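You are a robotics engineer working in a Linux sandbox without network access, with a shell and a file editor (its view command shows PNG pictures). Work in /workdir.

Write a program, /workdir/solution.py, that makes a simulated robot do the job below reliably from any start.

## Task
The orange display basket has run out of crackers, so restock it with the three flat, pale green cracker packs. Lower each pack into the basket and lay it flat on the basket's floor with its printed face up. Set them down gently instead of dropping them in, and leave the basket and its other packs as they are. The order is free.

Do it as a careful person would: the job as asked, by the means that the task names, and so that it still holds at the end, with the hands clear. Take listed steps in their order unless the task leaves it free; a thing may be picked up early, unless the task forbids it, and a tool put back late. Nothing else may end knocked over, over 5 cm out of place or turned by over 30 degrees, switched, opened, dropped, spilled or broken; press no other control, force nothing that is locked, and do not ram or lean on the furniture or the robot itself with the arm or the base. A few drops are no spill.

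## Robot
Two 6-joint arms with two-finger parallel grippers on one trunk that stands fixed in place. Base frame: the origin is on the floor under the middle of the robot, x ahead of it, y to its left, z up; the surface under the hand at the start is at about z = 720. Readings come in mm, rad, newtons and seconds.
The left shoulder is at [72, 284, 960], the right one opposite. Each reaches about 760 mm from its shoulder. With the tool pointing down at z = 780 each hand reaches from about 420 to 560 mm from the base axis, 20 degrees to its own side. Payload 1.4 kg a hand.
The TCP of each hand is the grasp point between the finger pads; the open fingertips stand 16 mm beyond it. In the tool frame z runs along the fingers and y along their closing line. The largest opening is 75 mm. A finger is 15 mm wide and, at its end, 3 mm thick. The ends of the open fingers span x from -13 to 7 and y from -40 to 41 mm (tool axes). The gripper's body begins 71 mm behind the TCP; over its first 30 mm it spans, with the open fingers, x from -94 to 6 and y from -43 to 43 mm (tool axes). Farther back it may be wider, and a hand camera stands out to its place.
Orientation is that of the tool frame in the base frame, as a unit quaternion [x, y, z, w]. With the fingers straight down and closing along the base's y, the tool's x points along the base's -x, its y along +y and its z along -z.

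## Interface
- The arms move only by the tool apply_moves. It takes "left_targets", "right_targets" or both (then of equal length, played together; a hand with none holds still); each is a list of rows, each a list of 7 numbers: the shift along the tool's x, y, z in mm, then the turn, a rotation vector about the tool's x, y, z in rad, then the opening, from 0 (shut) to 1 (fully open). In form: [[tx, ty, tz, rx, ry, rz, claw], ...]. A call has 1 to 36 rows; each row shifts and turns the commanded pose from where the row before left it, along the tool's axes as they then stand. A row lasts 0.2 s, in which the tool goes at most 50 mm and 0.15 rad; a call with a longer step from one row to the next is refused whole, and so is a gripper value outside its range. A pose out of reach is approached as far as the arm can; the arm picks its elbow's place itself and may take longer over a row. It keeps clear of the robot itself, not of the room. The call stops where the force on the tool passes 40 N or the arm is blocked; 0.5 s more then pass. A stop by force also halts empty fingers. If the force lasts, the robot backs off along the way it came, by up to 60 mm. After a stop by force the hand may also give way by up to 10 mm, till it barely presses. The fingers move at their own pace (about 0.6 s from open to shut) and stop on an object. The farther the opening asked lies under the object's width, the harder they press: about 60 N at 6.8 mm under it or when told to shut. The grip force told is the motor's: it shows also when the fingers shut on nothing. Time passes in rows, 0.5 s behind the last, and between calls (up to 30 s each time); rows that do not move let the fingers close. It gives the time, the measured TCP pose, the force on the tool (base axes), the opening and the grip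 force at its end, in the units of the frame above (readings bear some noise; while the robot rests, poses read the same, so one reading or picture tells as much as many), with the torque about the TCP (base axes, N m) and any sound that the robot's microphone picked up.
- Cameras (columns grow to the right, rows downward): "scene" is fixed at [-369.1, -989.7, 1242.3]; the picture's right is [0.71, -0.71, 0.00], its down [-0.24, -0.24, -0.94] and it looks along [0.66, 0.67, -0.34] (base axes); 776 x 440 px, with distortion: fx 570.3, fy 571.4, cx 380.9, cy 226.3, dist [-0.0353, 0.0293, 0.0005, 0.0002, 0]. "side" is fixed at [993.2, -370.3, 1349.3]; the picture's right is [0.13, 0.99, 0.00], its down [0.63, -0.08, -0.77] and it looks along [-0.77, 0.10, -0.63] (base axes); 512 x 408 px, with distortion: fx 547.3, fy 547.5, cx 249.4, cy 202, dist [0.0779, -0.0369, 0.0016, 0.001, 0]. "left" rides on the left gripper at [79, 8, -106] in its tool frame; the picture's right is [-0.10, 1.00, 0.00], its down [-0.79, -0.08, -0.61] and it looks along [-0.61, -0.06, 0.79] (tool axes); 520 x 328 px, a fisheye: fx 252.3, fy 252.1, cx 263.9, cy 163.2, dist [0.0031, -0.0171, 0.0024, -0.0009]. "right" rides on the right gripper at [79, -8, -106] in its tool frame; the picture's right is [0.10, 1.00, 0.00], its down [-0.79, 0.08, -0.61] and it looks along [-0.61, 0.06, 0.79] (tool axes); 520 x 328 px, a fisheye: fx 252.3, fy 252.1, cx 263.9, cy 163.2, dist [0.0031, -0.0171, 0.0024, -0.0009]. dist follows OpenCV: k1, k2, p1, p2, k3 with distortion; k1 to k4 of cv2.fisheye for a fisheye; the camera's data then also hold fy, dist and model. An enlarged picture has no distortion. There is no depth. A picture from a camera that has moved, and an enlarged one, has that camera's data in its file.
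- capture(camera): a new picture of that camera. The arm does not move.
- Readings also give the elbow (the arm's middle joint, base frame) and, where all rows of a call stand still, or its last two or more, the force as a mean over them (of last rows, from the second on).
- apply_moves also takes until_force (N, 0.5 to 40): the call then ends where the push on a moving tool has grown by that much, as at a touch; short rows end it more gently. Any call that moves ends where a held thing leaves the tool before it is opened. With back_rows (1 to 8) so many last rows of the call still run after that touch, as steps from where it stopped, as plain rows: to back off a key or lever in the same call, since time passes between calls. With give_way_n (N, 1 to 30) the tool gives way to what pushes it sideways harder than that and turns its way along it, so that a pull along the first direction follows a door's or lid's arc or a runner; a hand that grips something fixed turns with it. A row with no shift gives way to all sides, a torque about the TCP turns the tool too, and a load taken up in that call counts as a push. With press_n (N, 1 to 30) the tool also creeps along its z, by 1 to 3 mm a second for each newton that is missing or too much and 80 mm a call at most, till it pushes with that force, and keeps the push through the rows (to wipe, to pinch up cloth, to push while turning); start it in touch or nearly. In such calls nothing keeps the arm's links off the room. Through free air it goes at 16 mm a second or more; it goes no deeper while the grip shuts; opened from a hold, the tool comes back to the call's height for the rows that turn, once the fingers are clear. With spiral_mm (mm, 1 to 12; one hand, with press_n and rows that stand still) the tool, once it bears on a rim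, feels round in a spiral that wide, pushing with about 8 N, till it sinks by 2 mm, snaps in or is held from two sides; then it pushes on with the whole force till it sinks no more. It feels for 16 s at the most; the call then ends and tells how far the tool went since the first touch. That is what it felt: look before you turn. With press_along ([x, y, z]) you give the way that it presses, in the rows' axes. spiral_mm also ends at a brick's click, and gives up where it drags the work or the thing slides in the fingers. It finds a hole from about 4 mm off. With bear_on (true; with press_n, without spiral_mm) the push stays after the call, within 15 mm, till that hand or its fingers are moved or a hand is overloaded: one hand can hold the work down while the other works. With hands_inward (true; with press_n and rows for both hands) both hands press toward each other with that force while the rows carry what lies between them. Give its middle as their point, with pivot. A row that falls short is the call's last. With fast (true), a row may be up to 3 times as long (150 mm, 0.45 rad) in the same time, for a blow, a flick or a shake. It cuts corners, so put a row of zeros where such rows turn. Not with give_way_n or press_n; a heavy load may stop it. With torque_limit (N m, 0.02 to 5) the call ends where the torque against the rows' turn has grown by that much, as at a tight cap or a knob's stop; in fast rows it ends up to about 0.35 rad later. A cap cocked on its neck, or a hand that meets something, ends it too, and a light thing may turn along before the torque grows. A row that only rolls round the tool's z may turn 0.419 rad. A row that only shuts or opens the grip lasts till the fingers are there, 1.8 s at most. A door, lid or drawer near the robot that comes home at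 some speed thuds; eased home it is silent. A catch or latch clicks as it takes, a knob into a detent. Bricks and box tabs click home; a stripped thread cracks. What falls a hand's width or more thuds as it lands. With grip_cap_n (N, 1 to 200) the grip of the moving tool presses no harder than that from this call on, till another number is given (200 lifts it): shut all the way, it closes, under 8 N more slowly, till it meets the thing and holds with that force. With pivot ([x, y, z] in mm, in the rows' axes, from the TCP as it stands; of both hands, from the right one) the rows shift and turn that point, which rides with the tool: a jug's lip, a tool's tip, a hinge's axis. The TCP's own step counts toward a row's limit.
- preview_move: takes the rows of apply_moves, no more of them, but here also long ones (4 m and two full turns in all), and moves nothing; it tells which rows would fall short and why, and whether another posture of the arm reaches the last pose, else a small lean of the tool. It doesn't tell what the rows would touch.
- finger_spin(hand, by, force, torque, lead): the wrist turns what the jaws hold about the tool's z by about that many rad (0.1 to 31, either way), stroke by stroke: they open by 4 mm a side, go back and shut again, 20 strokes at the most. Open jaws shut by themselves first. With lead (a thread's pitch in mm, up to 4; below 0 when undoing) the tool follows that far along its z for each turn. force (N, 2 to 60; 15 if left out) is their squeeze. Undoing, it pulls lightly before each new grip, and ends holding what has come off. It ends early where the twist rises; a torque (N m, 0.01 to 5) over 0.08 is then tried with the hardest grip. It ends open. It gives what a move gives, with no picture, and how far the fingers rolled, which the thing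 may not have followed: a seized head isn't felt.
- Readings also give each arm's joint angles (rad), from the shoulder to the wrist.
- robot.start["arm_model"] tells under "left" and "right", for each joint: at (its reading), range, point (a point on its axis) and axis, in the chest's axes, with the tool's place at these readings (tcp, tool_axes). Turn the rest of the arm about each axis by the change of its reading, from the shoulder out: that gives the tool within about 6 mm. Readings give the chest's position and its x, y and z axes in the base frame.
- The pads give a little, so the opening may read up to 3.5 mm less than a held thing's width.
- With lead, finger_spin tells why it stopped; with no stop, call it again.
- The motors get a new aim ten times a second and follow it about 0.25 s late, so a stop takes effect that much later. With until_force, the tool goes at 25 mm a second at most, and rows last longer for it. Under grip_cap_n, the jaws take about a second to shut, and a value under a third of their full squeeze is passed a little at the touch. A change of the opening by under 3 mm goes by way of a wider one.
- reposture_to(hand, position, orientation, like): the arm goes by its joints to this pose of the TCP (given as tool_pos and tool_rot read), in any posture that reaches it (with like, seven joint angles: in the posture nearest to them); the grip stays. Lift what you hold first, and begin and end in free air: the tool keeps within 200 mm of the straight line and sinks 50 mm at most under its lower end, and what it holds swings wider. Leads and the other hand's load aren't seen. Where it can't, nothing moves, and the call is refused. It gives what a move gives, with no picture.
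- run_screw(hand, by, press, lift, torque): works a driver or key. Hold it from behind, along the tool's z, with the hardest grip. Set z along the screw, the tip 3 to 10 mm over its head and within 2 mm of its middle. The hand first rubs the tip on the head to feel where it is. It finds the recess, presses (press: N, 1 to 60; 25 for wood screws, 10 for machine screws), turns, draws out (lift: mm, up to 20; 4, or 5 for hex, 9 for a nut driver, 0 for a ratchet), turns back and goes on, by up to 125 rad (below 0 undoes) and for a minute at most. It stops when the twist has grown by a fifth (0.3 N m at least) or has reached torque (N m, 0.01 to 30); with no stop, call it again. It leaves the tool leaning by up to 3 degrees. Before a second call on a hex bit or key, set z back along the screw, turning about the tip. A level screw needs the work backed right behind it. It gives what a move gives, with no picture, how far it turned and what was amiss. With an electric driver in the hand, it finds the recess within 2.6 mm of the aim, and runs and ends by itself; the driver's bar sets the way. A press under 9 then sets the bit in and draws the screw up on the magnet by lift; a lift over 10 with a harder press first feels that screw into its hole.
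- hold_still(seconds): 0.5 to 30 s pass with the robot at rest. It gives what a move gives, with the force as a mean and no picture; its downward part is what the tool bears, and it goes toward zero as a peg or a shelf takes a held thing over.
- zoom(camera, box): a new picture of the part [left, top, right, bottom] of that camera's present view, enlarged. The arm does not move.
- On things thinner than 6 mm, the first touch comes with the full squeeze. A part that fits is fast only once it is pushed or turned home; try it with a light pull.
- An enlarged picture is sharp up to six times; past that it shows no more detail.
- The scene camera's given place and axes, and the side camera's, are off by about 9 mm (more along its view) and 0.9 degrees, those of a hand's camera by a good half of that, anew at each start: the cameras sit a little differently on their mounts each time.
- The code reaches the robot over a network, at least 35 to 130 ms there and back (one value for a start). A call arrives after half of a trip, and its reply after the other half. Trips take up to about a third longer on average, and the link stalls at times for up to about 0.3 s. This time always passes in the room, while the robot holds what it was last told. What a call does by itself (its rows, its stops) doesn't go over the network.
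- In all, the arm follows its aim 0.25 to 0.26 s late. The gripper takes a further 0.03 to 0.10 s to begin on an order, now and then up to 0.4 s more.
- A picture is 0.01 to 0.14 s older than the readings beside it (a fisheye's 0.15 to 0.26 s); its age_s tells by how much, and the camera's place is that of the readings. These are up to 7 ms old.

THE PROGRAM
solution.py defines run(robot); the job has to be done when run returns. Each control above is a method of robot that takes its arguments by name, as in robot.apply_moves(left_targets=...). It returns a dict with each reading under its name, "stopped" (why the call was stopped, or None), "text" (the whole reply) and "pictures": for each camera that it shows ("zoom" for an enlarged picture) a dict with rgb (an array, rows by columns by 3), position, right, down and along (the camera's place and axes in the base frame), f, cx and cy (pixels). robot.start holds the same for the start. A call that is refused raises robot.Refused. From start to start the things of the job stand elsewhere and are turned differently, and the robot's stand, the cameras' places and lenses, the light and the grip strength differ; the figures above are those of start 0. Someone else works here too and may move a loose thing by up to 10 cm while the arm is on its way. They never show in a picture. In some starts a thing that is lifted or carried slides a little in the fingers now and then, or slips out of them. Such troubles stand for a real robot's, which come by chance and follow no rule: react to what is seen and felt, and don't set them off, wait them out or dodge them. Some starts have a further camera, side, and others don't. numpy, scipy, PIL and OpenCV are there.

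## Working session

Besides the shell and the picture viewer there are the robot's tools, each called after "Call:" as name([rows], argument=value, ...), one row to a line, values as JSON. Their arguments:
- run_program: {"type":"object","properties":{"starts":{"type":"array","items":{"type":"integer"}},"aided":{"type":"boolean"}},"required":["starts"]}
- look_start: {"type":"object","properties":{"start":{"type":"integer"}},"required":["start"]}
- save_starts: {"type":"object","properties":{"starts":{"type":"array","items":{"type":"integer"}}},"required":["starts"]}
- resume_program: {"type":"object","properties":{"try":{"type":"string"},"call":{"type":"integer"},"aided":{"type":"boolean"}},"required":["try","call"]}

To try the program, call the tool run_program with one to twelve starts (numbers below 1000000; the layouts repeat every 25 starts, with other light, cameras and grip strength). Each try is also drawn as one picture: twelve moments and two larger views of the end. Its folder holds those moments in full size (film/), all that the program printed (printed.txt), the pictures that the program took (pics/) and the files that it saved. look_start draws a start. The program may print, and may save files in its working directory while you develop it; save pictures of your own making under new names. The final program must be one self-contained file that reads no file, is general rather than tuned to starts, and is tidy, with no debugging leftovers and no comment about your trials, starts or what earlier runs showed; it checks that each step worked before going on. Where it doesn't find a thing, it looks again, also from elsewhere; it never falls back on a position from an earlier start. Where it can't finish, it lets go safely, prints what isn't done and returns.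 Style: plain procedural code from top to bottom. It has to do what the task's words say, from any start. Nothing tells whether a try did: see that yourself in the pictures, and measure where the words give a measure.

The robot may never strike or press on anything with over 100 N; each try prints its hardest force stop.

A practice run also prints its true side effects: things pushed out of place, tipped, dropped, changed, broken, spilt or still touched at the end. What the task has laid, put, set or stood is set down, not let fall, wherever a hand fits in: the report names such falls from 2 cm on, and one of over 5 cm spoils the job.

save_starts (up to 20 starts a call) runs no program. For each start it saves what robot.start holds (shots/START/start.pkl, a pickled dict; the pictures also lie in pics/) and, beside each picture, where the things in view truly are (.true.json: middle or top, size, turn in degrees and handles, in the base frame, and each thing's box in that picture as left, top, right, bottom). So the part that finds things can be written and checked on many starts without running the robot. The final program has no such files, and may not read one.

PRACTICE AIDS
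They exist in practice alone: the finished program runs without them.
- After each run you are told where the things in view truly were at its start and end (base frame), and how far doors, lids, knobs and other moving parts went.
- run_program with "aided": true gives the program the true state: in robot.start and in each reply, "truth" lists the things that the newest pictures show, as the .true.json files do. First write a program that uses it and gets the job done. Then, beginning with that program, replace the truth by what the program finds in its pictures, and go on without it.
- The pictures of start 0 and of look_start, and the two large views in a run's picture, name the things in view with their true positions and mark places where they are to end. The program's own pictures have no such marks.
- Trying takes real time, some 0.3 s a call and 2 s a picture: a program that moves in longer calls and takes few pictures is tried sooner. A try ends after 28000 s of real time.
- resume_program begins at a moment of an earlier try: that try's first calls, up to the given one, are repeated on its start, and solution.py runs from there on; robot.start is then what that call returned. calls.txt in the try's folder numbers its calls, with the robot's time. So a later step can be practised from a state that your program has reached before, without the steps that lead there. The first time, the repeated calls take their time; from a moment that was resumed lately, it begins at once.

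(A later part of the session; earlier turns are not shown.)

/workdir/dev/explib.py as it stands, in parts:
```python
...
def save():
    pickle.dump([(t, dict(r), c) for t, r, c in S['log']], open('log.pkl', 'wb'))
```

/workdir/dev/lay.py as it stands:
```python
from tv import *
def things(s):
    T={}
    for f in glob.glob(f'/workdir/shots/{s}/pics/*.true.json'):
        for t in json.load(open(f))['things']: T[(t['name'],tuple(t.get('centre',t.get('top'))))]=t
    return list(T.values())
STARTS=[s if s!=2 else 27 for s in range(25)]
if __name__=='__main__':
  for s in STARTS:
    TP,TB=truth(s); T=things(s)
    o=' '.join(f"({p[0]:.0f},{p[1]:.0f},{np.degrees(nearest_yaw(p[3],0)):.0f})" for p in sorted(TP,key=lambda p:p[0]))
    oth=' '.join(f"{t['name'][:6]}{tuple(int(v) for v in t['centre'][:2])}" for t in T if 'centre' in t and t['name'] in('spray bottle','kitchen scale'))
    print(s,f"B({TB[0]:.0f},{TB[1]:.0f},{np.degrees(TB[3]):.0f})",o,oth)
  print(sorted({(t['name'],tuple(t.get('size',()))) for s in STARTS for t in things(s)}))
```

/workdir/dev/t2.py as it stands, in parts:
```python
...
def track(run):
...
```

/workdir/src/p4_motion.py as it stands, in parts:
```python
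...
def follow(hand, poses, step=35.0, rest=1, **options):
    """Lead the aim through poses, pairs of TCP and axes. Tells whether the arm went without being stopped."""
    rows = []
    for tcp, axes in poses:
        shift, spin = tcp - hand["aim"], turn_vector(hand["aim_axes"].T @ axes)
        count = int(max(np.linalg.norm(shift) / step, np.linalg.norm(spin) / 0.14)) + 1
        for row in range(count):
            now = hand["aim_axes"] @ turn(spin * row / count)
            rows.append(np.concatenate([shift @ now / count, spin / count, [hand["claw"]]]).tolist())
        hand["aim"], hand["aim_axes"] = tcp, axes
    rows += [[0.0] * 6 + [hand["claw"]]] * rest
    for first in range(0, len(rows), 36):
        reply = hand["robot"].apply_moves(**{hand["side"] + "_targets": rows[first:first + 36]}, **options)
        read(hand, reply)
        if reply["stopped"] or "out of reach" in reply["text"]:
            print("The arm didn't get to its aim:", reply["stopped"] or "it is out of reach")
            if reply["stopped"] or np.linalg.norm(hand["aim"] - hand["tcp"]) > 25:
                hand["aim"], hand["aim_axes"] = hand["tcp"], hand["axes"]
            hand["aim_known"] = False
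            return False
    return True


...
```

Call:
run_program(starts=[1,3,4,5,6,7,8,9,14,21])

```text
start 1: the program ran to its end; ended at 335 s after 298 calls; force stops 0; side effects: none; picture: runs/017_start1/film.png
truly, at the start (base frame, mm): cracker pack middle [415.0, -424.0, 725.0], turned 174.0 degrees; orange display basket top [507.0, -106.0, 726.0], turned 179.0 degrees; cracker pack middle [535.0, -396.0, 725.0], turned 173.0 degrees; cracker pack middle [589.0, -504.0, 725.0], turned 98.0 degrees; display basket middle [507.0, -111.0, 802.0], turned 179.0 degrees; tea biscuit pack middle [558.0, 5.0, 759.0], turned 179.0 degrees; crisp bag middle [455.0, 209.0, 741.0], turned -89.0 degrees; sandwich biscuit pack middle [607.0, -26.0, 753.0], turned 178.0 degrees; sandwich biscuit pack middle [612.0, -11.0, 753.0], turned 177.0 degrees; sandwich biscuit pack middle [614.0, -214.0, 753.0], turned 177.0 degrees; sandwich biscuit pack middle [616.0, -89.0, 753.0], turned 178.0 degrees; sandwich biscuit pack middle [618.0, -58.0, 753.0], turned 178.0 degrees; sandwich biscuit pack middle [615.0, -105.0, 753.0], turned 178.0 degrees; sandwich biscuit pack middle [620.0, -73.0, 753.0], turned 178.0 degrees; sandwich biscuit pack middle [620.0, -42.0, 753.0], turned 177.0 degrees; sandwich biscuit pack middle [611.0, -198.0, 753.0], turned 177.0 degrees
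truly, at the end (base frame, mm): cracker pack middle [397.0, -25.0, 731.0], turned -90.0 degrees; orange display basket top [507.0, -106.0, 726.0], turned 179.0 degrees; cracker pack middle [489.0, -169.0, 731.0], turned 90.0 degrees; cracker pack middle [398.0, -155.0, 731.0], turned 89.0 degrees; crisp bag middle [417.0, 358.0, 741.0], turned 3.0 degrees; crisp bag middle [455.0, 209.0, 741.0], turned -89.0 degrees; display basket middle [507.0, -111.0, 802.0], turned 179.0 degrees; sandwich biscuit pack middle [614.0, -214.0, 753.0], turned 177.0 degrees; sandwich biscuit pack middle [611.0, -198.0, 753.0], turned 177.0 degrees
truly, parts that move: spray bottle trigger turns from 0 (shut) to 20 (open) degrees: -0 at the start, -0 to -0 on the way, -0 at the end; kitchen scale tare button slides from 0 (shut) to 2 (open) mm: -0 at the start, -0 to -0 on the way, -0 at the end
All three cracker packs lie on the basket's floor.

start 3: the program ran to its end; ended at 242 s after 223 calls; force stops 0; side effects: none; picture: runs/017_start3/film.png
truly, at the start (base frame, mm): cracker pack middle [347.0, -379.0, 725.0], turned -106.0 degrees; orange display basket top [407.0, -57.0, 726.0], turned 178.0 degrees; cracker pack middle [461.0, -364.0, 725.0], turned 163.0 degrees; cracker pack middle [480.0, -506.0, 725.0], turned 109.0 degrees; display basket middle [407.0, -63.0, 802.0], turned 178.0 degrees; tea biscuit pack middle [459.0, 52.0, 759.0], turned 178.0 degrees; sandwich biscuit pack middle [508.0, 20.0, 753.0], turned 177.0 degrees; sandwich biscuit pack middle [515.0, -58.0, 753.0], turned 177.0 degrees; sandwich biscuit pack middle [516.0, -42.0, 753.0], turned 177.0 degrees; sandwich biscuit pack middle [519.0, -11.0, 753.0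], turned 177.0 degrees; sandwich biscuit pack middle [518.0, -74.0, 753.0], turned 177.0 degrees; sandwich biscuit pack middle [520.0, -27.0, 753.0], turned 177.0 degrees; sandwich biscuit pack middle [515.0, -105.0, 753.0], turned 177.0 degrees; sandwich biscuit pack middle [519.0, -89.0, 753.0], turned 177.0 degrees; sandwich biscuit pack middle [513.0, 36.0, 753.0], turned 177.0 degrees; sandwich biscuit pack middle [521.0, 4.0, 753.0], turned 177.0 degrees
truly, at the end (base frame, mm): cracker pack middle [388.0, -32.0, 731.0], turned -92.0 degrees; orange display basket top [407.0, -57.0, 726.0], turned 178.0 degrees; cracker pack middle [366.0, -133.0, 731.0], turned 179.0 degrees; cracker pack middle [302.0, -23.0, 731.0], turned -92.0 degrees; crisp bag middle [367.0, 358.0, 741.0], turned 3.0 degrees; crisp bag middle [405.0, 209.0, 741.0], turned -89.0 degrees; tea biscuit pack middle [459.0, 52.0, 759.0], turned 178.0 degrees; sandwich biscuit pack middle [513.0, -167.0, 753.0], turned 177.0 degrees; sandwich biscuit pack middle [510.0, -151.0, 753.0], turned 176.0 degrees; tea biscuit pack middle [556.0, 74.0, 759.0], turned 178.0 degrees; sandwich biscuit pack middle [513.0, 36.0, 753.0], turned 177.0 degrees; tea biscuit pack middle [555.0, 62.0, 759.0], turned 178.0 degrees; sandwich biscuit pack middle [513.0, -136.0, 753.0], turned 177.0 degrees; sandwich biscuit pack middle [508.0, 20.0, 753.0], turned 177.0 degrees; tea biscuit pack middle [555.0, 50.0, 759.0], turned 178.0 degrees; display basket middle [407.0, -63.0, 802.0], turned 178.0 degrees
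truly, parts that move: spray bottle trigger turns from 0 (shut) to 20 (open) degrees: -0 at the start, -0 to -0 on the way, -0 at the end; kitchen scale tare button slides from 0 (shut) to 2 (open) mm: -0 at the start, -0 to -0 on the way, -0 at the end
All three cracker packs lie on the basket's floor.

start 4: the program ran to its end; ended at 318 s after 279 calls; force stops 0; side effects: none; picture: runs/017_start4/film.png
truly, at the start (base frame, mm): cracker pack middle [450.0, -456.0, 725.0], turned -1.0 degrees; orange display basket top [521.0, -103.0, 726.0], turned 171.0 degrees; cracker pack middle [560.0, -390.0, 725.0], turned -90.0 degrees; cracker pack middle [659.0, -407.0, 725.0], turned -10.0 degrees; display basket middle [520.0, -108.0, 802.0], turned 171.0 degrees; tea biscuit pack middle [585.0, 1.0, 759.0], turned 171.0 degrees; crisp bag middle [505.0, 209.0, 741.0], turned -89.0 degrees; sandwich biscuit pack middle [630.0, -37.0, 753.0], turned 170.0 degrees; sandwich biscuit pack middle [637.0, -22.0, 753.0], turned 170.0 degrees; sandwich biscuit pack middle [631.0, -100.0, 753.0], turned 170.0 degrees; sandwich biscuit pack middle [637.0, -70.0, 753.0], turned 170.0 degrees; sandwich biscuit pack middle [628.0, -116.0, 753.0], turned 170.0 degrees; sandwich biscuit pack middle [641.0, -54.0, 753.0], turned 170.0 degrees; sandwich biscuit pack middle [637.0, -85.0, 753.0], turned 170.0 degrees; sandwich biscuit pack middle [629.0, -132.0, 753.0], turned 170.0 degrees; sandwich biscuit pack middle [628.0, -147.0, 753.0], turned 170.0 degrees
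truly, at the end (base frame, mm): cracker pack middle [495.0, -72.0, 731.0], turned 81.0 degrees; orange display basket top [521.0, -103.0, 726.0], turned 171.0 degrees; cracker pack middle [418.0, -16.0, 731.0], turned -99.0 degrees; cracker pack middle [474.0, -162.0, 731.0], turned -8.0 degrees; crisp bag middle [467.0, 358.0, 741.0], turned 3.0 degrees; crisp bag middle [505.0, 209.0, 741.0], turned -89.0 degrees; sandwich biscuit pack middle [613.0, -224.0, 753.0], turned 170.0 degrees; display basket middle [520.0, -108.0, 802.0], turned 171.0 degrees; sandwich biscuit pack middle [612.0, -208.0, 753.0], turned 170.0 degrees
truly, parts that move: basket lid turns from 0 (shut) to 180 (open) degrees: 180 at the start, 180 to 180 on the way, 180 at the end; spray bottle trigger turns from 0 (shut) to 20 (open) degrees: -0 at the start, -0 to -0 on the way, -0 at the end; kitchen scale tare button slides from 0 (shut) to 2 (open) mm: -0 at the start, -0 to -0 on the way, -0 at the end
All three cracker packs lie on the basket's floor.

start 5: the program ran to its end; ended at 290 s after 263 calls; force stops 0; side effects: none; picture: runs/017_start5/film.png
truly, at the start (base frame, mm): cracker pack middle [362.0, -484.0, 725.0], turned -2.0 degrees; orange display basket top [449.0, -70.0, 726.0], turned -90.0 degrees; cracker pack middle [476.0, -375.0, 725.0], turned -91.0 degrees; cracker pack middle [606.0, -375.0, 725.0], turned -96.0 degrees; tea biscuit pack middle [338.0, -21.0, 759.0], turned -90.0 degrees; tea biscuit pack middle [313.0, 74.0, 759.0], turned -90.0 degrees; tea biscuit pack middle [325.0, 74.0, 759.0], turned -90.0 degrees; tea biscuit pack middle [337.0, 74.0, 759.0], turned -90.0 degrees; sandwich biscuit pack middle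 [353.0, 33.0, 753.0], turned -92.0 degrees; sandwich biscuit pack middle [369.0, 28.0, 753.0], turned -91.0 degrees; sandwich biscuit pack middle [384.0, 42.0, 753.0], turned -92.0 degrees; sandwich biscuit pack middle [400.0, 40.0, 753.0], turned -91.0 degrees; sandwich biscuit pack middle [415.0, 42.0, 753.0], turned -91.0 degrees; sandwich biscuit pack middle [431.0, 38.0, 753.0], turned -91.0 degrees; sandwich biscuit pack middle [447.0, 38.0, 753.0], turned -91.0 degrees; display basket middle [455.0, -70.0, 802.0], turned -90.0 degrees
truly, at the end (base frame, mm): cracker pack middle [491.0, -189.0, 731.0], turned 0.0 degrees; orange display basket top [449.0, -70.0, 726.0], turned -90.0 degrees; cracker pack middle [520.0, -107.0, 731.0], turned -180.0 degrees; cracker pack middle [369.0, -171.0, 731.0], turned -180.0 degrees; crisp bag middle [367.0, 358.0, 741.0], turned 3.0 degrees; crisp bag middle [405.0, 209.0, 741.0], turned -89.0 degrees; tea biscuit pack middle [313.0, 74.0, 759.0], turned -90.0 degrees; tea biscuit pack middle [325.0, 74.0, 759.0], turned -90.0 degrees; tea biscuit pack middle [337.0, 74.0, 759.0], turned -90.0 degrees; sandwich biscuit pack middle [384.0, 42.0, 753.0], turned -92.0 degrees; sandwich biscuit pack middle [353.0, 33.0, 753.0], turned -92.0 degrees; sandwich biscuit pack middle [400.0, 40.0, 753.0], turned -91.0 degrees; sandwich biscuit pack middle [369.0, 28.0, 753.0], turned -91.0 degrees; sandwich biscuit pack middle [415.0, 42.0, 753.0], turned -91.0 degrees; sandwich biscuit pack middle [431.0, 38.0, 753.0], turned -91.0 degrees; sandwich biscuit pack middle [447.0, 38.0, 753.0], turned -91.0 degrees
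truly, parts that move: spray bottle trigger turns from 0 (shut) to 20 (open) degrees: -0 at the start, -0 to -0 on the way, -0 at the end; kitchen scale tare button slides from 0 (shut) to 2 (open) mm: -0 at the start, -0 to -0 on the way, -0 at the end
All three cracker packs lie on the basket's floor.

start 6: the program ran to its end; ended at 268 s after 251 calls; force stops 0; side effects: none; picture: runs/017_start6/film.png
truly, at the start (base frame, mm): cracker pack middle [410.0, -463.0, 725.0], turned -44.0 degrees; orange display basket top [470.0, -81.0, 726.0], turned 4.0 degrees; cracker pack middle [549.0, -415.0, 725.0], turned 79.0 degrees; cracker pack middle [655.0, -381.0, 725.0], turned -174.0 degrees; sandwich biscuit pack middle [355.0, 18.0, 753.0], turned 2.0 degrees; sandwich biscuit pack middle [359.0, 3.0, 753.0], turned 2.0 degrees; sandwich biscuit pack middle [358.0, -13.0, 753.0], turned 2.0 degrees; sandwich biscuit pack middle [357.0, -28.0, 753.0], turned 2.0 degrees; sandwich biscuit pack middle [358.0, -44.0, 753.0], turned 2.0 degrees; sandwich biscuit pack middle [356.0, -60.0, 753.0], turned 2.0 degrees; sandwich biscuit pack middle [358.0, -75.0, 753.0], turned 3.0 degrees; sandwich biscuit pack middle [363.0, -91.0, 753.0], turned 2.0 degrees; sandwich biscuit pack middle [364.0, -106.0, 753.0], turned 3.0 degrees; sandwich biscuit pack middle [361.0, -122.0, 753.0], turned 2.0 degrees; sandwich biscuit pack middle [364.0, -137.0, 753.0], turned 2.0 degrees; sandwich biscuit pack middle [363.0, -153.0, 753.0], turned 2.0 degrees
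truly, at the end (base frame, mm): cracker pack middle [492.0, -67.0, 731.0], turned 93.0 degrees; orange display basket top [470.0, -80.0, 726.0], turned 4.0 degrees; cracker pack middle [594.0, -15.0, 731.0], turned 4.0 degrees; cracker pack middle [537.0, -154.0, 731.0], turned -176.0 degrees; crisp bag middle [417.0, 358.0, 741.0], turned 3.0 degrees; tea biscuit pack middle [336.0, -226.0, 759.0], turned 4.0 degrees; crisp bag middle [455.0, 209.0, 741.0], turned -89.0 degrees; tea biscuit pack middle [335.0, -214.0, 759.0], turned 4.0 degrees; tea biscuit pack middle [334.0, -202.0, 759.0], turned 4.0 degrees; sandwich biscuit pack middle [374.0, -184.0, 753.0], turned 2.0 degrees; tea biscuit pack middle [429.0, -195.0, 759.0], turned 4.0 degrees; sandwich biscuit pack middle [378.0, -168.0, 753.0], turned 2.0 degrees; sandwich biscuit pack middle [363.0, -153.0, 753.0], turned 2.0 degrees; sandwich biscuit pack middle [355.0, 18.0, 753.0], turned 2.0 degrees; sandwich biscuit pack middle [364.0, -137.0, 753.0], turned 2.0 degrees; sandwich biscuit pack middle [359.0, 3.0, 753.0], turned 2.0 degrees
truly, parts that move: spray bottle trigger turns from 0 (shut) to 20 (open) degrees: -0 at the start, -0 to -0 on the way, -0 at the end; kitchen scale tare button slides from 0 (shut) to 2 (open) mm: -0 at the start, -0 to -0 on the way, -0 at the end
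All three cracker packs lie on the basket's floor.

start 7: the program ran to its end; ended at 290 s after 275 calls; force stops 0; side effects: none; picture: runs/017_start7/film.png
truly, at the start (base frame, mm): cracker pack middle [448.0, -363.0, 725.0], turned 0.0 degrees; orange display basket top [528.0, -81.0, 726.0], turned -174.0 degrees; cracker pack middle [524.0, -514.0, 725.0], turned -14.0 degrees; cracker pack middle [676.0, -361.0, 725.0], turned 21.0 degrees; display basket middle [529.0, -87.0, 802.0], turned -174.0 degrees; tea biscuit pack middle [565.0, 35.0, 759.0], turned -174.0 degrees; crisp bag middle [455.0, 209.0, 741.0], turned -89.0 degrees; sandwich biscuit pack middle [618.0, 9.0, 753.0], turned -175.0 degrees; sandwich biscuit pack middle [621.0, 25.0, 753.0], turned -175.0 degrees; sandwich biscuit pack middle [632.0, -20.0, 753.0], turned -175.0 degrees; sandwich biscuit pack middle [633.0, -5.0, 753.0], turned -175.0 degrees; sandwich biscuit pack middle [634.0, -52.0, 753.0], turned -175.0 degrees; sandwich biscuit pack middle [636.0, -36.0, 753.0], turned -175.0 degrees; sandwich biscuit pack middle [636.0, -67.0, 753.0], turned -175.0 degrees; sandwich biscuit pack middle [641.0, -82.0, 753.0], turned -175.0 degrees; sandwich biscuit pack middle [648.0, -176.0, 753.0], turned -176.0 degrees
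truly, at the end (base frame, mm): cracker pack middle [422.0, -149.0, 731.0], turned -83.0 degrees; orange display basket top [528.0, -81.0, 726.0], turned -174.0 degrees; cracker pack middle [422.0, -28.0, 731.0], turned 97.0 degrees; cracker pack middle [516.0, -119.0, 731.0], turned 7.0 degrees; crisp bag middle [417.0, 358.0, 741.0], turned 3.0 degrees; crisp bag middle [455.0, 209.0, 741.0], turned -89.0 degrees; tea biscuit pack middle [565.0, 35.0, 759.0], turned -174.0 degrees
truly, parts that move: spray bottle trigger turns from 0 (shut) to 20 (open) degrees: -0 at the start, -0 to -0 on the way, -0 at the end; kitchen scale tare button slides from 0 (shut) to 2 (open) mm: -0 at the start, -0 to -0 on the way, -0 at the end
All three cracker packs lie on the basket's floor.

start 8: the program ran to its end; ended at 273 s after 253 calls; force stops 0; side effects: none; picture: runs/017_start8/film.png
truly, at the start (base frame, mm): cracker pack middle [342.0, -442.0, 725.0], turned -107.0 degrees; orange display basket top [413.0, -99.0, 726.0], turned -3.0 degrees; cracker pack middle [471.0, -374.0, 725.0], turned 97.0 degrees; cracker pack middle [635.0, -367.0, 725.0], turned -105.0 degrees; sandwich biscuit pack middle [306.0, -34.0, 753.0], turned -4.0 degrees; sandwich biscuit pack middle [308.0, -19.0, 753.0], turned -4.0 degrees; sandwich biscuit pack middle [311.0, -3.0, 753.0], turned -4.0 degrees; sandwich biscuit pack middle [306.0, -50.0, 753.0], turned -4.0 degrees; sandwich biscuit pack middle [309.0, 13.0, 753.0], turned -4.0 degrees; sandwich biscuit pack middle [302.0, -65.0, 753.0], turned -4.0 degrees; sandwich biscuit pack middle [302.0, -81.0, 753.0], turned -4.0 degrees; sandwich biscuit pack middle [305.0, -96.0, 753.0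], turned -4.0 degrees; sandwich biscuit pack middle [304.0, -112.0, 753.0], turned -4.0 degrees; sandwich biscuit pack middle [299.0, -127.0, 753.0], turned -4.0 degrees; sandwich biscuit pack middle [301.0, -143.0, 753.0], turned -4.0 degrees; display basket middle [413.0, -93.0, 802.0], turned -3.0 degrees
truly, at the end (base frame, mm): cracker pack middle [544.0, -35.0, 731.0], turned 178.0 degrees; orange display basket top [413.0, -99.0, 726.0], turned -3.0 degrees; cracker pack middle [480.0, -180.0, 731.0], turned -93.0 degrees; cracker pack middle [434.0, -64.0, 731.0], turned -2.0 degrees; crisp bag middle [367.0, 358.0, 741.0], turned 3.0 degrees; crisp bag middle [405.0, 209.0, 741.0], turned -89.0 degrees; tea biscuit pack middle [262.0, -228.0, 759.0], turned -3.0 degrees; tea biscuit pack middle [263.0, -216.0, 759.0], turned -3.0 degrees; tea biscuit pack middle [359.0, -208.0, 759.0], turned -3.0 degrees; tea biscuit pack middle [264.0, -204.0, 759.0], turned -3.0 degrees; sandwich biscuit pack middle [305.0, -190.0, 753.0], turned -4.0 degrees; sandwich biscuit pack middle [311.0, -175.0, 753.0], turned -4.0 degrees; sandwich biscuit pack middle [298.0, -159.0, 753.0], turned -4.0 degrees; sandwich biscuit pack middle [309.0, 13.0, 753.0], turned -4.0 degrees; sandwich biscuit pack middle [301.0, -143.0, 753.0], turned -4.0 degrees; sandwich biscuit pack middle [311.0, -3.0, 753.0], turned -4.0 degrees
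truly, parts that move: spray bottle trigger turns from 0 (shut) to 20 (open) degrees: -0 at the start, -0 to -0 on the way, -0 at the end
All three cracker packs lie on the basket's floor.

start 9: the program ran to its end; ended at 280 s after 254 calls; force stops 0; side effects: none; picture: runs/017_start9/film.png
truly, at the start (base frame, mm): cracker pack middle [397.0, -431.0, 725.0], turned 171.0 degrees; orange display basket top [499.0, -70.0, 726.0], turned -90.0 degrees; cracker pack middle [554.0, -377.0, 725.0], turned -21.0 degrees; cracker pack middle [544.0, -486.0, 725.0], turned -1.0 degrees; tea biscuit pack middle [388.0, -21.0, 759.0], turned -90.0 degrees; tea biscuit pack middle [363.0, 74.0, 759.0], turned -90.0 degrees; tea biscuit pack middle [375.0, 74.0, 759.0], turned -90.0 degrees; tea biscuit pack middle [387.0, 74.0, 759.0], turned -90.0 degrees; sandwich biscuit pack middle [403.0, 33.0, 753.0], turned -92.0 degrees; sandwich biscuit pack middle [419.0, 28.0, 753.0], turned -91.0 degrees; sandwich biscuit pack middle [434.0, 42.0, 753.0], turned -92.0 degrees; sandwich biscuit pack middle [450.0, 40.0, 753.0], turned -91.0 degrees; sandwich biscuit pack middle [465.0, 42.0, 753.0], turned -91.0 degrees; sandwich biscuit pack middle [481.0, 38.0, 753.0], turned -91.0 degrees; sandwich biscuit pack middle [497.0, 38.0, 753.0], turned -91.0 degrees; display basket middle [505.0, -70.0, 802.0], turned -90.0 degrees
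truly, at the end (base frame, mm): cracker pack middle [546.0, -90.0, 731.0], turned 180.0 degrees; orange display basket top [500.0, -70.0, 726.0], turned -90.0 degrees; cracker pack middle [437.0, -152.0, 731.0], turned -90.0 degrees; cracker pack middle [541.0, -174.0, 731.0], turned 1.0 degrees; crisp bag middle [417.0, 358.0, 741.0], turned 3.0 degrees; crisp bag middle [455.0, 209.0, 741.0], turned -89.0 degrees; tea biscuit pack middle [363.0, 74.0, 759.0], turned -90.0 degrees; tea biscuit pack middle [375.0, 74.0, 759.0], turned -90.0 degrees; tea biscuit pack middle [387.0, 74.0, 759.0], turned -90.0 degrees; sandwich biscuit pack middle [403.0, 33.0, 753.0], turned -92.0 degrees; sandwich biscuit pack middle [434.0, 42.0, 753.0], turned -91.0 degrees; sandwich biscuit pack middle [419.0, 28.0, 753.0], turned -91.0 degrees; sandwich biscuit pack middle [450.0, 40.0, 753.0], turned -91.0 degrees; sandwich biscuit pack middle [465.0, 42.0, 753.0], turned -91.0 degrees; sandwich biscuit pack middle [481.0, 38.0, 753.0], turned -91.0 degrees; sandwich biscuit pack middle [497.0, 38.0, 753.0], turned -91.0 degrees
truly, parts that move: spray bottle trigger turns from 0 (shut) to 20 (open) degrees: -0 at the start, -0 to -0 on the way, -0 at the end; kitchen scale tare button slides from 0 (shut) to 2 (open) mm: -0 at the start, -0 to -0 on the way, -0 at the end
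The arm didn't get to its aim: it is out of reach
All three cracker packs lie on the basket's floor.

start 14: the program ran to its end; ended at 298 s after 282 calls; force stops 0; side effects: none; picture: runs/017_start14/film.png
truly, at the start (base frame, mm): cracker pack middle [455.0, -516.0, 725.0], turned 111.0 degrees; orange display basket top [535.0, -78.0, 726.0], turned 177.0 degrees; cracker pack middle [440.0, -369.0, 725.0], turned 30.0 degrees; cracker pack middle [708.0, -364.0, 725.0], turned 108.0 degrees; display basket middle [535.0, -84.0, 802.0], turned 177.0 degrees; crisp bag middle [455.0, 209.0, 741.0], turned -89.0 degrees; tea biscuit pack middle [589.0, 31.0, 759.0], turned 177.0 degrees; sandwich biscuit pack middle [637.0, -2.0, 753.0], turned 176.0 degrees; sandwich biscuit pack middle [644.0, -65.0, 753.0], turned 176.0 degrees; sandwich biscuit pack middle [643.0, -80.0, 753.0], turned 176.0 degrees; sandwich biscuit pack middle [642.0, 13.0, 753.0], turned 176.0 degrees; sandwich biscuit pack middle [647.0, -34.0, 753.0], turned 176.0 degrees; sandwich biscuit pack middle [649.0, -49.0, 753.0], turned 176.0 degrees; sandwich biscuit pack middle [650.0, -18.0, 753.0], turned 176.0 degrees; sandwich biscuit pack middle [646.0, -96.0, 753.0], turned 176.0 degrees; sandwich biscuit pack middle [643.0, -127.0, 753.0], turned 176.0 degrees
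truly, at the end (base frame, mm): cracker pack middle [500.0, -42.0, 731.0], turned -92.0 degrees; orange display basket top [535.0, -78.0, 726.0], turned 177.0 degrees; cracker pack middle [417.0, -30.0, 731.0], turned 87.0 degrees; cracker pack middle [499.0, -142.0, 731.0], turned 177.0 degrees; crisp bag middle [417.0, 358.0, 741.0], turned 3.0 degrees; crisp bag middle [455.0, 209.0, 741.0], turned -89.0 degrees
truly, parts that move: basket lid turns from 0 (shut) to 180 (open) degrees: 180 at the start, 180 to 180 on the way, 180 at the end; spray bottle trigger turns from 0 (shut) to 20 (open) degrees: -0 at the start, -0 to -0 on the way, -0 at the end; kitchen scale tare button slides from 0 (shut) to 2 (open) mm: -0 at the start, -0 to -0 on the way, -0 at the end
All three cracker packs lie on the basket's floor.

start 21: the program ran to its end; ended at 327 s after 300 calls; force stops 0; side effects: none; picture: runs/017_start21/film.png
truly, at the start (base frame, mm): cracker pack middle [453.0, -512.0, 725.0], turned 101.0 degrees; orange display basket top [529.0, -111.0, 726.0], turned 6.0 degrees; cracker pack middle [602.0, -383.0, 725.0], turned -144.0 degrees; cracker pack middle [622.0, -496.0, 725.0], turned -170.0 degrees; sandwich biscuit pack middle [409.0, -17.0, 753.0], turned 5.0 degrees; sandwich biscuit pack middle [413.0, -32.0, 753.0], turned 5.0 degrees; sandwich biscuit pack middle [413.0, -48.0, 753.0], turned 5.0 degrees; sandwich biscuit pack middle [413.0, -64.0, 753.0], turned 5.0 degrees; sandwich biscuit pack middle [415.0, -79.0, 753.0], turned 5.0 degrees; sandwich biscuit pack middle [414.0, -95.0, 753.0], turned 5.0 degrees; sandwich biscuit pack middle [416.0, -110.0, 753.0], turned 5.0 degrees; sandwich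 biscuit pack middle [422.0, -126.0, 753.0], turned 5.0 degrees; sandwich biscuit pack middle [423.0, -141.0, 753.0], turned 5.0 degrees; sandwich biscuit pack middle [421.0, -157.0, 753.0], turned 5.0 degrees; sandwich biscuit pack middle [425.0, -172.0, 753.0], turned 5.0 degrees; tea biscuit pack middle [400.0, -262.0, 759.0], turned 6.0 degrees
truly, at the end (base frame, mm): cracker pack middle [602.0, -193.0, 731.0], turned -174.0 degrees; orange display basket top [529.0, -111.0, 726.0], turned 6.0 degrees; cracker pack middle [538.0, -27.0, 731.0], turned -173.0 degrees; cracker pack middle [550.0, -106.0, 731.0], turned -174.0 degrees; tea biscuit pack middle [400.0, -262.0, 759.0], turned 6.0 degrees; tea biscuit pack middle [399.0, -250.0, 759.0], turned 6.0 degrees; crisp bag middle [467.0, 358.0, 741.0], turned 3.0 degrees; tea biscuit pack middle [398.0, -238.0, 759.0], turned 6.0 degrees; crisp bag middle [505.0, 209.0, 741.0], turned -89.0 degrees; sandwich biscuit pack middle [437.0, -218.0, 753.0], turned 5.0 degrees; sandwich biscuit pack middle [440.0, -202.0, 753.0], turned 5.0 degrees; tea biscuit pack middle [493.0, -227.0, 759.0], turned 6.0 degrees; sandwich biscuit pack middle [425.0, -188.0, 753.0], turned 5.0 degrees; sandwich biscuit pack middle [425.0, -172.0, 753.0], turned 5.0 degrees; sandwich biscuit pack middle [421.0, -157.0, 753.0], turned 5.0 degrees; sandwich biscuit pack middle [423.0, -141.0, 753.0], turned 5.0 degrees
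truly, parts that move: spray bottle trigger turns from 0 (shut) to 20 (open) degrees: -0 at the start, -0 to -0 on the way, -0 at the end; kitchen scale tare button slides from 0 (shut) to 2 (open) mm: -0 at the start, -0 to -0 on the way, -0 at the end
All three cracker packs lie on the basket's floor.
```

```bash
cd /workdir && python3 dev/sm.py 017; grep -h -B3 -A3 "out of reach app" runs/017_start9/dbg.txt | cut -c1-250
```

```text
017_start1 335s lag9 low-10 | G0.5/22 52:hold 66.3 [0.8 -0. -1.6] [0.6] [0.6 3.4] 0.44 f(2,6,2) | S0.55@538 gone100 | S0.45@593 | G0.2/21 f(-0,0,0) | S0.65@618 | G0.3/13 f(4,1,1)
017_start14 298s lag8 low-15 | G0.3/19 gone35 | G0.3/19 f(1,1,3) | G0.5/16 148:hold 66.5 [0.5 1.6 -2.1] [0.1] [-0.3 1.5] 0.49 f(5,4,3) | S0.65@715 | G0.2/26 f(1,0,-0)
017_start21 327s lag13 low-4 | G0.3/12 gone35 | G0.3/12 f(7,2,0) | S0.3@609 | G0.3/13 f(1,2,0) | S0.55@626 | G0.2/29 f(-1,-0,2)
017_start3 242s lag9 low-1 | G0.3/18 f(4,3,4) | G0.1/19 121:basket [21.2 -6.5 -5.8] [-0.1] f(2,0,0) | G0.2/23 f(-0,-0,2)
017_start4 318s lag11 low-18 | G0.3/22 f(2,1,3) | S0.3@564 | G0.4/16 147:basket [0.8 26.2 -3.5] [1.] [0 f(2,5,5) | S0.55@652 | G0.2/25 f(5,1,3)
017_start5 289s lag11 low-1 | G0.3/17 gone33 | G0.3/17 70:basket [18.3 -4.5 5.5] [1.2] [ f(5,2,6) | G0.4/19 f(4,2,10) | S0.45@615 | G0.1/28 f(0,-0,3)
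017_start6 268s lag10 low-16 | G0.2/14 f(4,1,0) | G0.5/10 f(4,3,3) | S0.55@662 | G0.2/19 f(1,1,0)
017_start7 290s lag10 low-13 | G0.3/20 gone39 | G0.3/20 f(4,2,2) | G0.3/22 f(3,2,4) | S0.55@673 | G0.3/17 f(7,2,4)
017_start8 273s lag7 low-2 | G0.5/16 57:hold 66.2 [1.3 -0.6 -4.3] [-1.5] [0.5 7.6] 0.57 f(6,2,2) | G0.0/29 f(-1,-1,1) | S0.55@642 | G0.0/24 f(-0,0,1)
017_start9 280s lag8 low-1 | G0.2/18 f(3,2,4) | G0.3/23 123:basket [0.8 -15.5 -2.1] [0.2]  f(8,2,4) | S0.65@546 182:TEXT right hand out of reach approached as far as the arm can: row 1 row 1: the arm can't  182:PRINT The arm didn't get to its aim: it is out of reach | G0.2/32 f(1,-0,1)
[179 196s]     up [-4.6 -2.1 13.1]
[180 196s]     up [-1.6 6.2 3.1]
[181 197s]     up [-7.1 -26.2 29.8]
[182 199s] TEXT right hand out of reach approached as far as the arm can: row 1 row 1: the arm can't take that pose from this posture; short by 0.0 mm and 0.105 rad
[182 199s] PRINT The arm didn't get to its aim: it is out of reach
[188 206s]   table [556.5 -416.1 721.4] 1.0 [553.6 -410.4 718.1] [-2.8 -3.5] 0.99 0.88
[188 206s] step {'pack': [553.6 -410.4 720. -0.3] 'slot': [434.2 -149.1 726. 4.8 0.2 32.1]} [84.5 -63.7 6. ]
```

View /workdir/runs/017_start21/film.png

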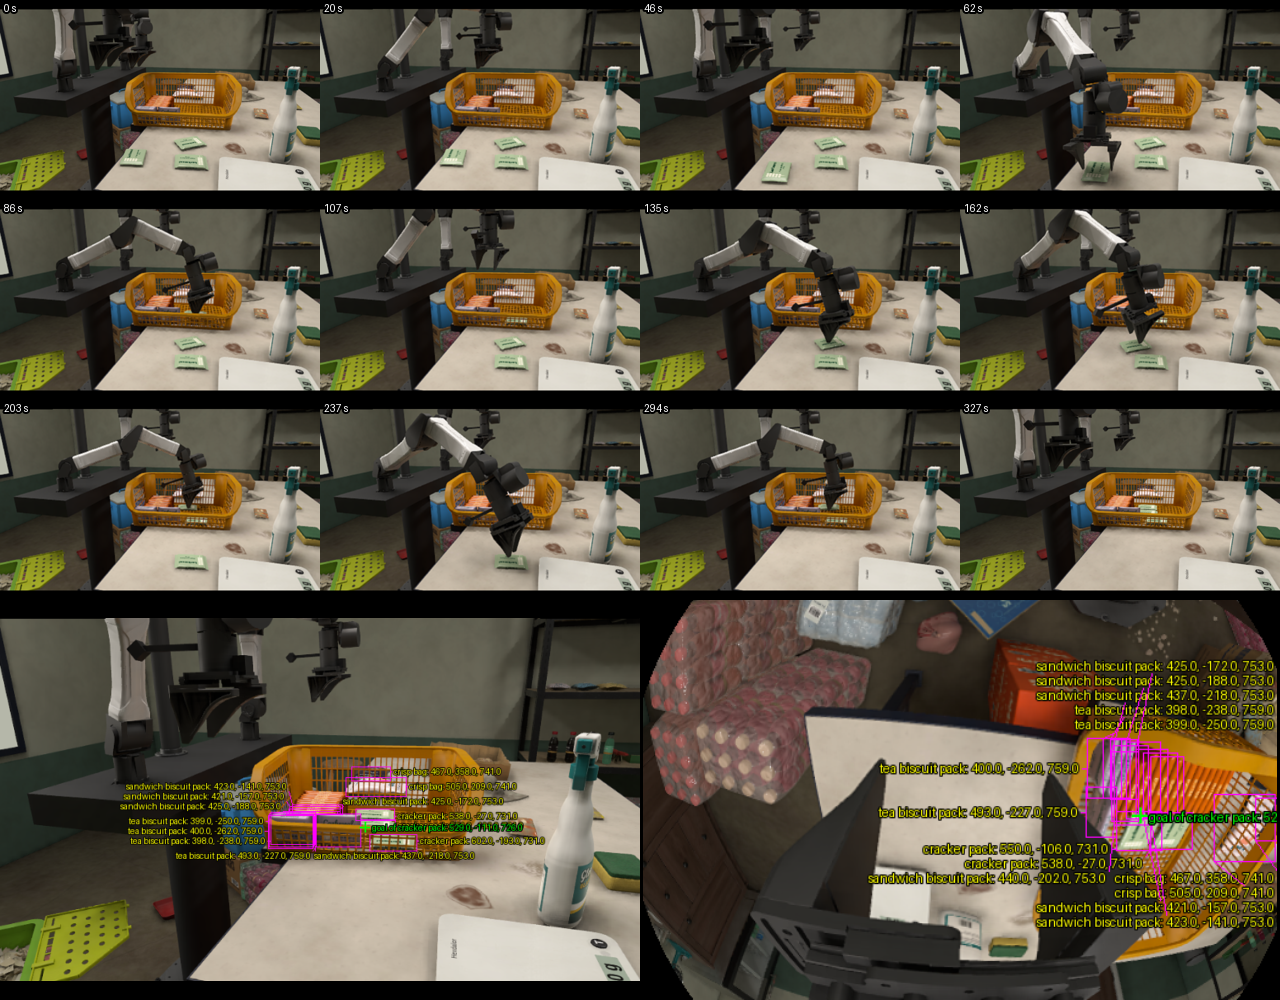

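```bash
cd /workdir && awk -F'[][ ]' '{n=$2+0; if (n>=155 && n<=182) print}' runs/017_start9/dbg.txt | grep -v ' td ' | cut -c1-170; cd dev; python3 t2.py 017_start9 172-184 | tail -15
```

```text
[158 171s]   table [551.8 -371.2 720.7] 1.0 [546.1 -363.1 719.4] [-2.9 -3.6] 0.99 0.88
[158 171s] step {'pack': [546.1 -363.1 720. 2.8] 'slide': 1.370881653923032 0.65 -10 [0. -45. 0.]} False
[160 178s]     sink [10.6 -3.6 113.1] [14.1 -6.9 0.4]
[161 179s]     sink [-14.9 4.5 58.9] [-0.7 -2.5 -8.8]
[162 180s]     sink [0.4 0.3 43.4] [-0.3 -2.2 0.6]
[163 182s]     sink [3.3 -0.7 3.9] [3. -2.9 4.5]
[164 182s]   home 42.0 [559.6 -373.2 724. ] [161.1] [-2.8 -2.9] 0.99 [-7.2 -11.9 -42. ]
[165 183s]     sink [1.7 2.8 0.8] [4.7 -0.2 5.3]
[166 183s]   home 27.5 [560.2 -374.3 724.3] [161.6] [-3. -2.6] 0.99 [-4. 0.4 -27.9]
[167 184s]     sink [0. 1. 0.1] [4.8 0.9 5.4]
[168 184s]   home 18.0 [560.3 -375.8 724. ] [161.6] [-3.2 -2.3] 0.98 [-2.5 -0.6 -18.4]
[178 194s]     slide [6.7 -49.5 -0.6] [8.9 5.6 14.4]
[179 196s]     up [-4.6 -2.1 13.1]
[180 196s]     up [-1.6 6.2 3.1]
[181 197s]     up [-7.1 -26.2 29.8]
[182 199s] TEXT right hand out of reach approached as far as the arm can: row 1 row 1: the arm can't take that pose from this posture; short by 0.0 mm and 0.105 rad
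[182 199s] PRINT The arm didn't get to its aim: it is out of reach
       [-2.1,  2.1]]), 'zeros': array([ 1.6,  0.2, -0.2])} [ 90.   13.7 -13.8]
172 1 [ 553.9 -399.2  752.7] [2.6 2.6 2.9] [-18.   66.2  55.5  60.   55.4 -98.1] [ 0.2 -0.  -0.7  0.4 -0.3  0.2] [-2.8  2.5  0.9]
173 1 [ 553.7 -399.3  749.2] [1.9 2.4 3.4] [-18.1  66.5  55.8  59.4  55.4 -98.1] [ 0.2  0.1 -0.9  0.8 -0.3  0.1] [-9.9  4.7  2.9]
174 1 [ 554.  -399.1  745.7] [2.3 2.  5. ] [-18.   67.   55.8  59.   55.4 -98.1] [ 0.2 -0.  -1.   1.  -0.3  0.1] [-6.5  2.5  1.2]
175 1 [ 553.9 -398.8  742.2] [4.1 1.4 7.9] [-18.   67.2  56.   58.5  55.4 -98. ] [ 0.2 -0.3 -1.3  1.1 -0.3  0.1] [-5.1  2.1  3.5]
176 1 [ 553.9 -398.8  738.7] [ 4.2  1.2 11. ] [-18.   67.6  56.1  58.   55.4 -98. ] [ 0.2 -0.6 -1.4  1.5 -0.3  0.1] [-4.7  1.6  3.6]
177 1 [ 553.9 -398.8  735.2] [ 3.9  1.3 14.3] [-18.   68.   56.1  57.6  55.4 -98. ] [ 0.2 -0.9 -1.4  1.9 -0.3  0.1] [-6.7  2.9  5.4]
178 6 [ 553.9 -451.8  735.2] [ 8.9  5.6 14.4] [ -23.6   77.1   37.6   70.8   55.7 -104.8] [ 0.6 -0.8 -1.6  1.  -1.4 -0. ] [-2.   2.4  3.8]
179 4 [ 559.4 -454.1  756.6] [4.6 3.  6.1] [ -23.6   79.2   28.5   77.8   55.7 -104.8] [ 0.3 -0.3 -0.5  0.1 -0.6 -0.1] [-11.    5.8   2. ]
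180 1 [ 558.6 -450.7  763.6] [ -2.2   4.1 -10.9] [ -23.3   76.9   31.5   76.9   55.7 -104.4] [ 0.2  2.4 -2.1  1.2 -0.6 -0.4] [11.2 -5.2 -2.2]
181 1 [ 563.1 -450.4  770.6] [24.1 -7.7  8.8] [ -23.    80.2   23.3   81.7   55.7 -104.1] [ 0.1  0.5 -2.8 -3.7 -0.6 -0.5] [-7.3  3.5  1.6]
182 2 [ 563.1 -450.4  770.6] [18.8 -6.2 -6.6] [ -23.    80.2   23.3   81.7   55.7 -104.1] [-0.   0.6  0.5 -5.6 -0.7 -0.7] [-25.8  12.1  -1.2]
183 10 [ 489.4 -419.1  935. ] [-14.1   5.2 -11.2] [ -23.    43.2   56.4   85.5   55.7 -104.1] [ -0.3 -10.5  20.  -14.9  -0.7  -1.2] [ 5.4 -2.   2. ]
184 0 [ 475.3 -413.9  923.8] [ 5.5 -1.9  5.4] [ -23.4   32.7   76.5   70.5   55.  -105.3] [ 0.   0.  -1.3 -0.1  0.   0.1] [ 4.1 -1.6  2.9]
```

```bash
cd /workdir/dev && cat > t3.py <<'E'
from t2 import *
import glob, os
D=[]
for f in sorted(sum([glob.glob(f'../runs/{a}*/log.pkl') for a in sys.argv[1:]],[])):
    run=f.split('/')[-2]; sizes,T=track(run); prev=None
    for i,d in T.items():
        if d['n']=='apply_moves' and len(d['rows']): D.append((int(run.split('start')[1]),i,*np.degrees(d['qa']),*np.degrees(d['q']),*d['F'],*(d['tcp']-d['aim'])))
D=np.array(D); np.save('D.npy',D)
import matplotlib; matplotlib.use('Agg'); import matplotlib.pyplot as P
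f,a=P.subplots(2,2,figsize=(13,9)); a=a.ravel()
e=np.clip(D[:,8:14]-D[:,2:8],-8,8)
a[0].scatter(D[:,5],e[:,3],s=5,c=D[:,7],cmap='jet'); a[0].set_title('wrist err vs cmd, colour roll')
m=D[:,5]>74
P.colorbar(a[1].scatter(D[m,5],D[m,7],s=25,c=e[m,3],cmap='jet')); a[1].set_title('pitch, roll')
P.colorbar(a[2].scatter(D[m,5],D[m,4],s=25,c=e[m,3],cmap='jet')); a[2].set_title('pitch, elbow')
a[3].scatter(D[:,4],np.clip(D[:,19],-30,30),s=5); a[3].set_title('z lag vs elbow')
P.tight_layout(); P.savefig('a.png',dpi=80)
E
python3 t3.py 016 017
```

```text
Traceback (most recent call last):
  File "/workdir/dev/t3.py", line 9, in <module>
    import matplotlib; matplotlib.use('Agg'); import matplotlib.pyplot as P
    ^^^^^^^^^^^^^^^^^
ModuleNotFoundError: No module named 'matplotlib'
```

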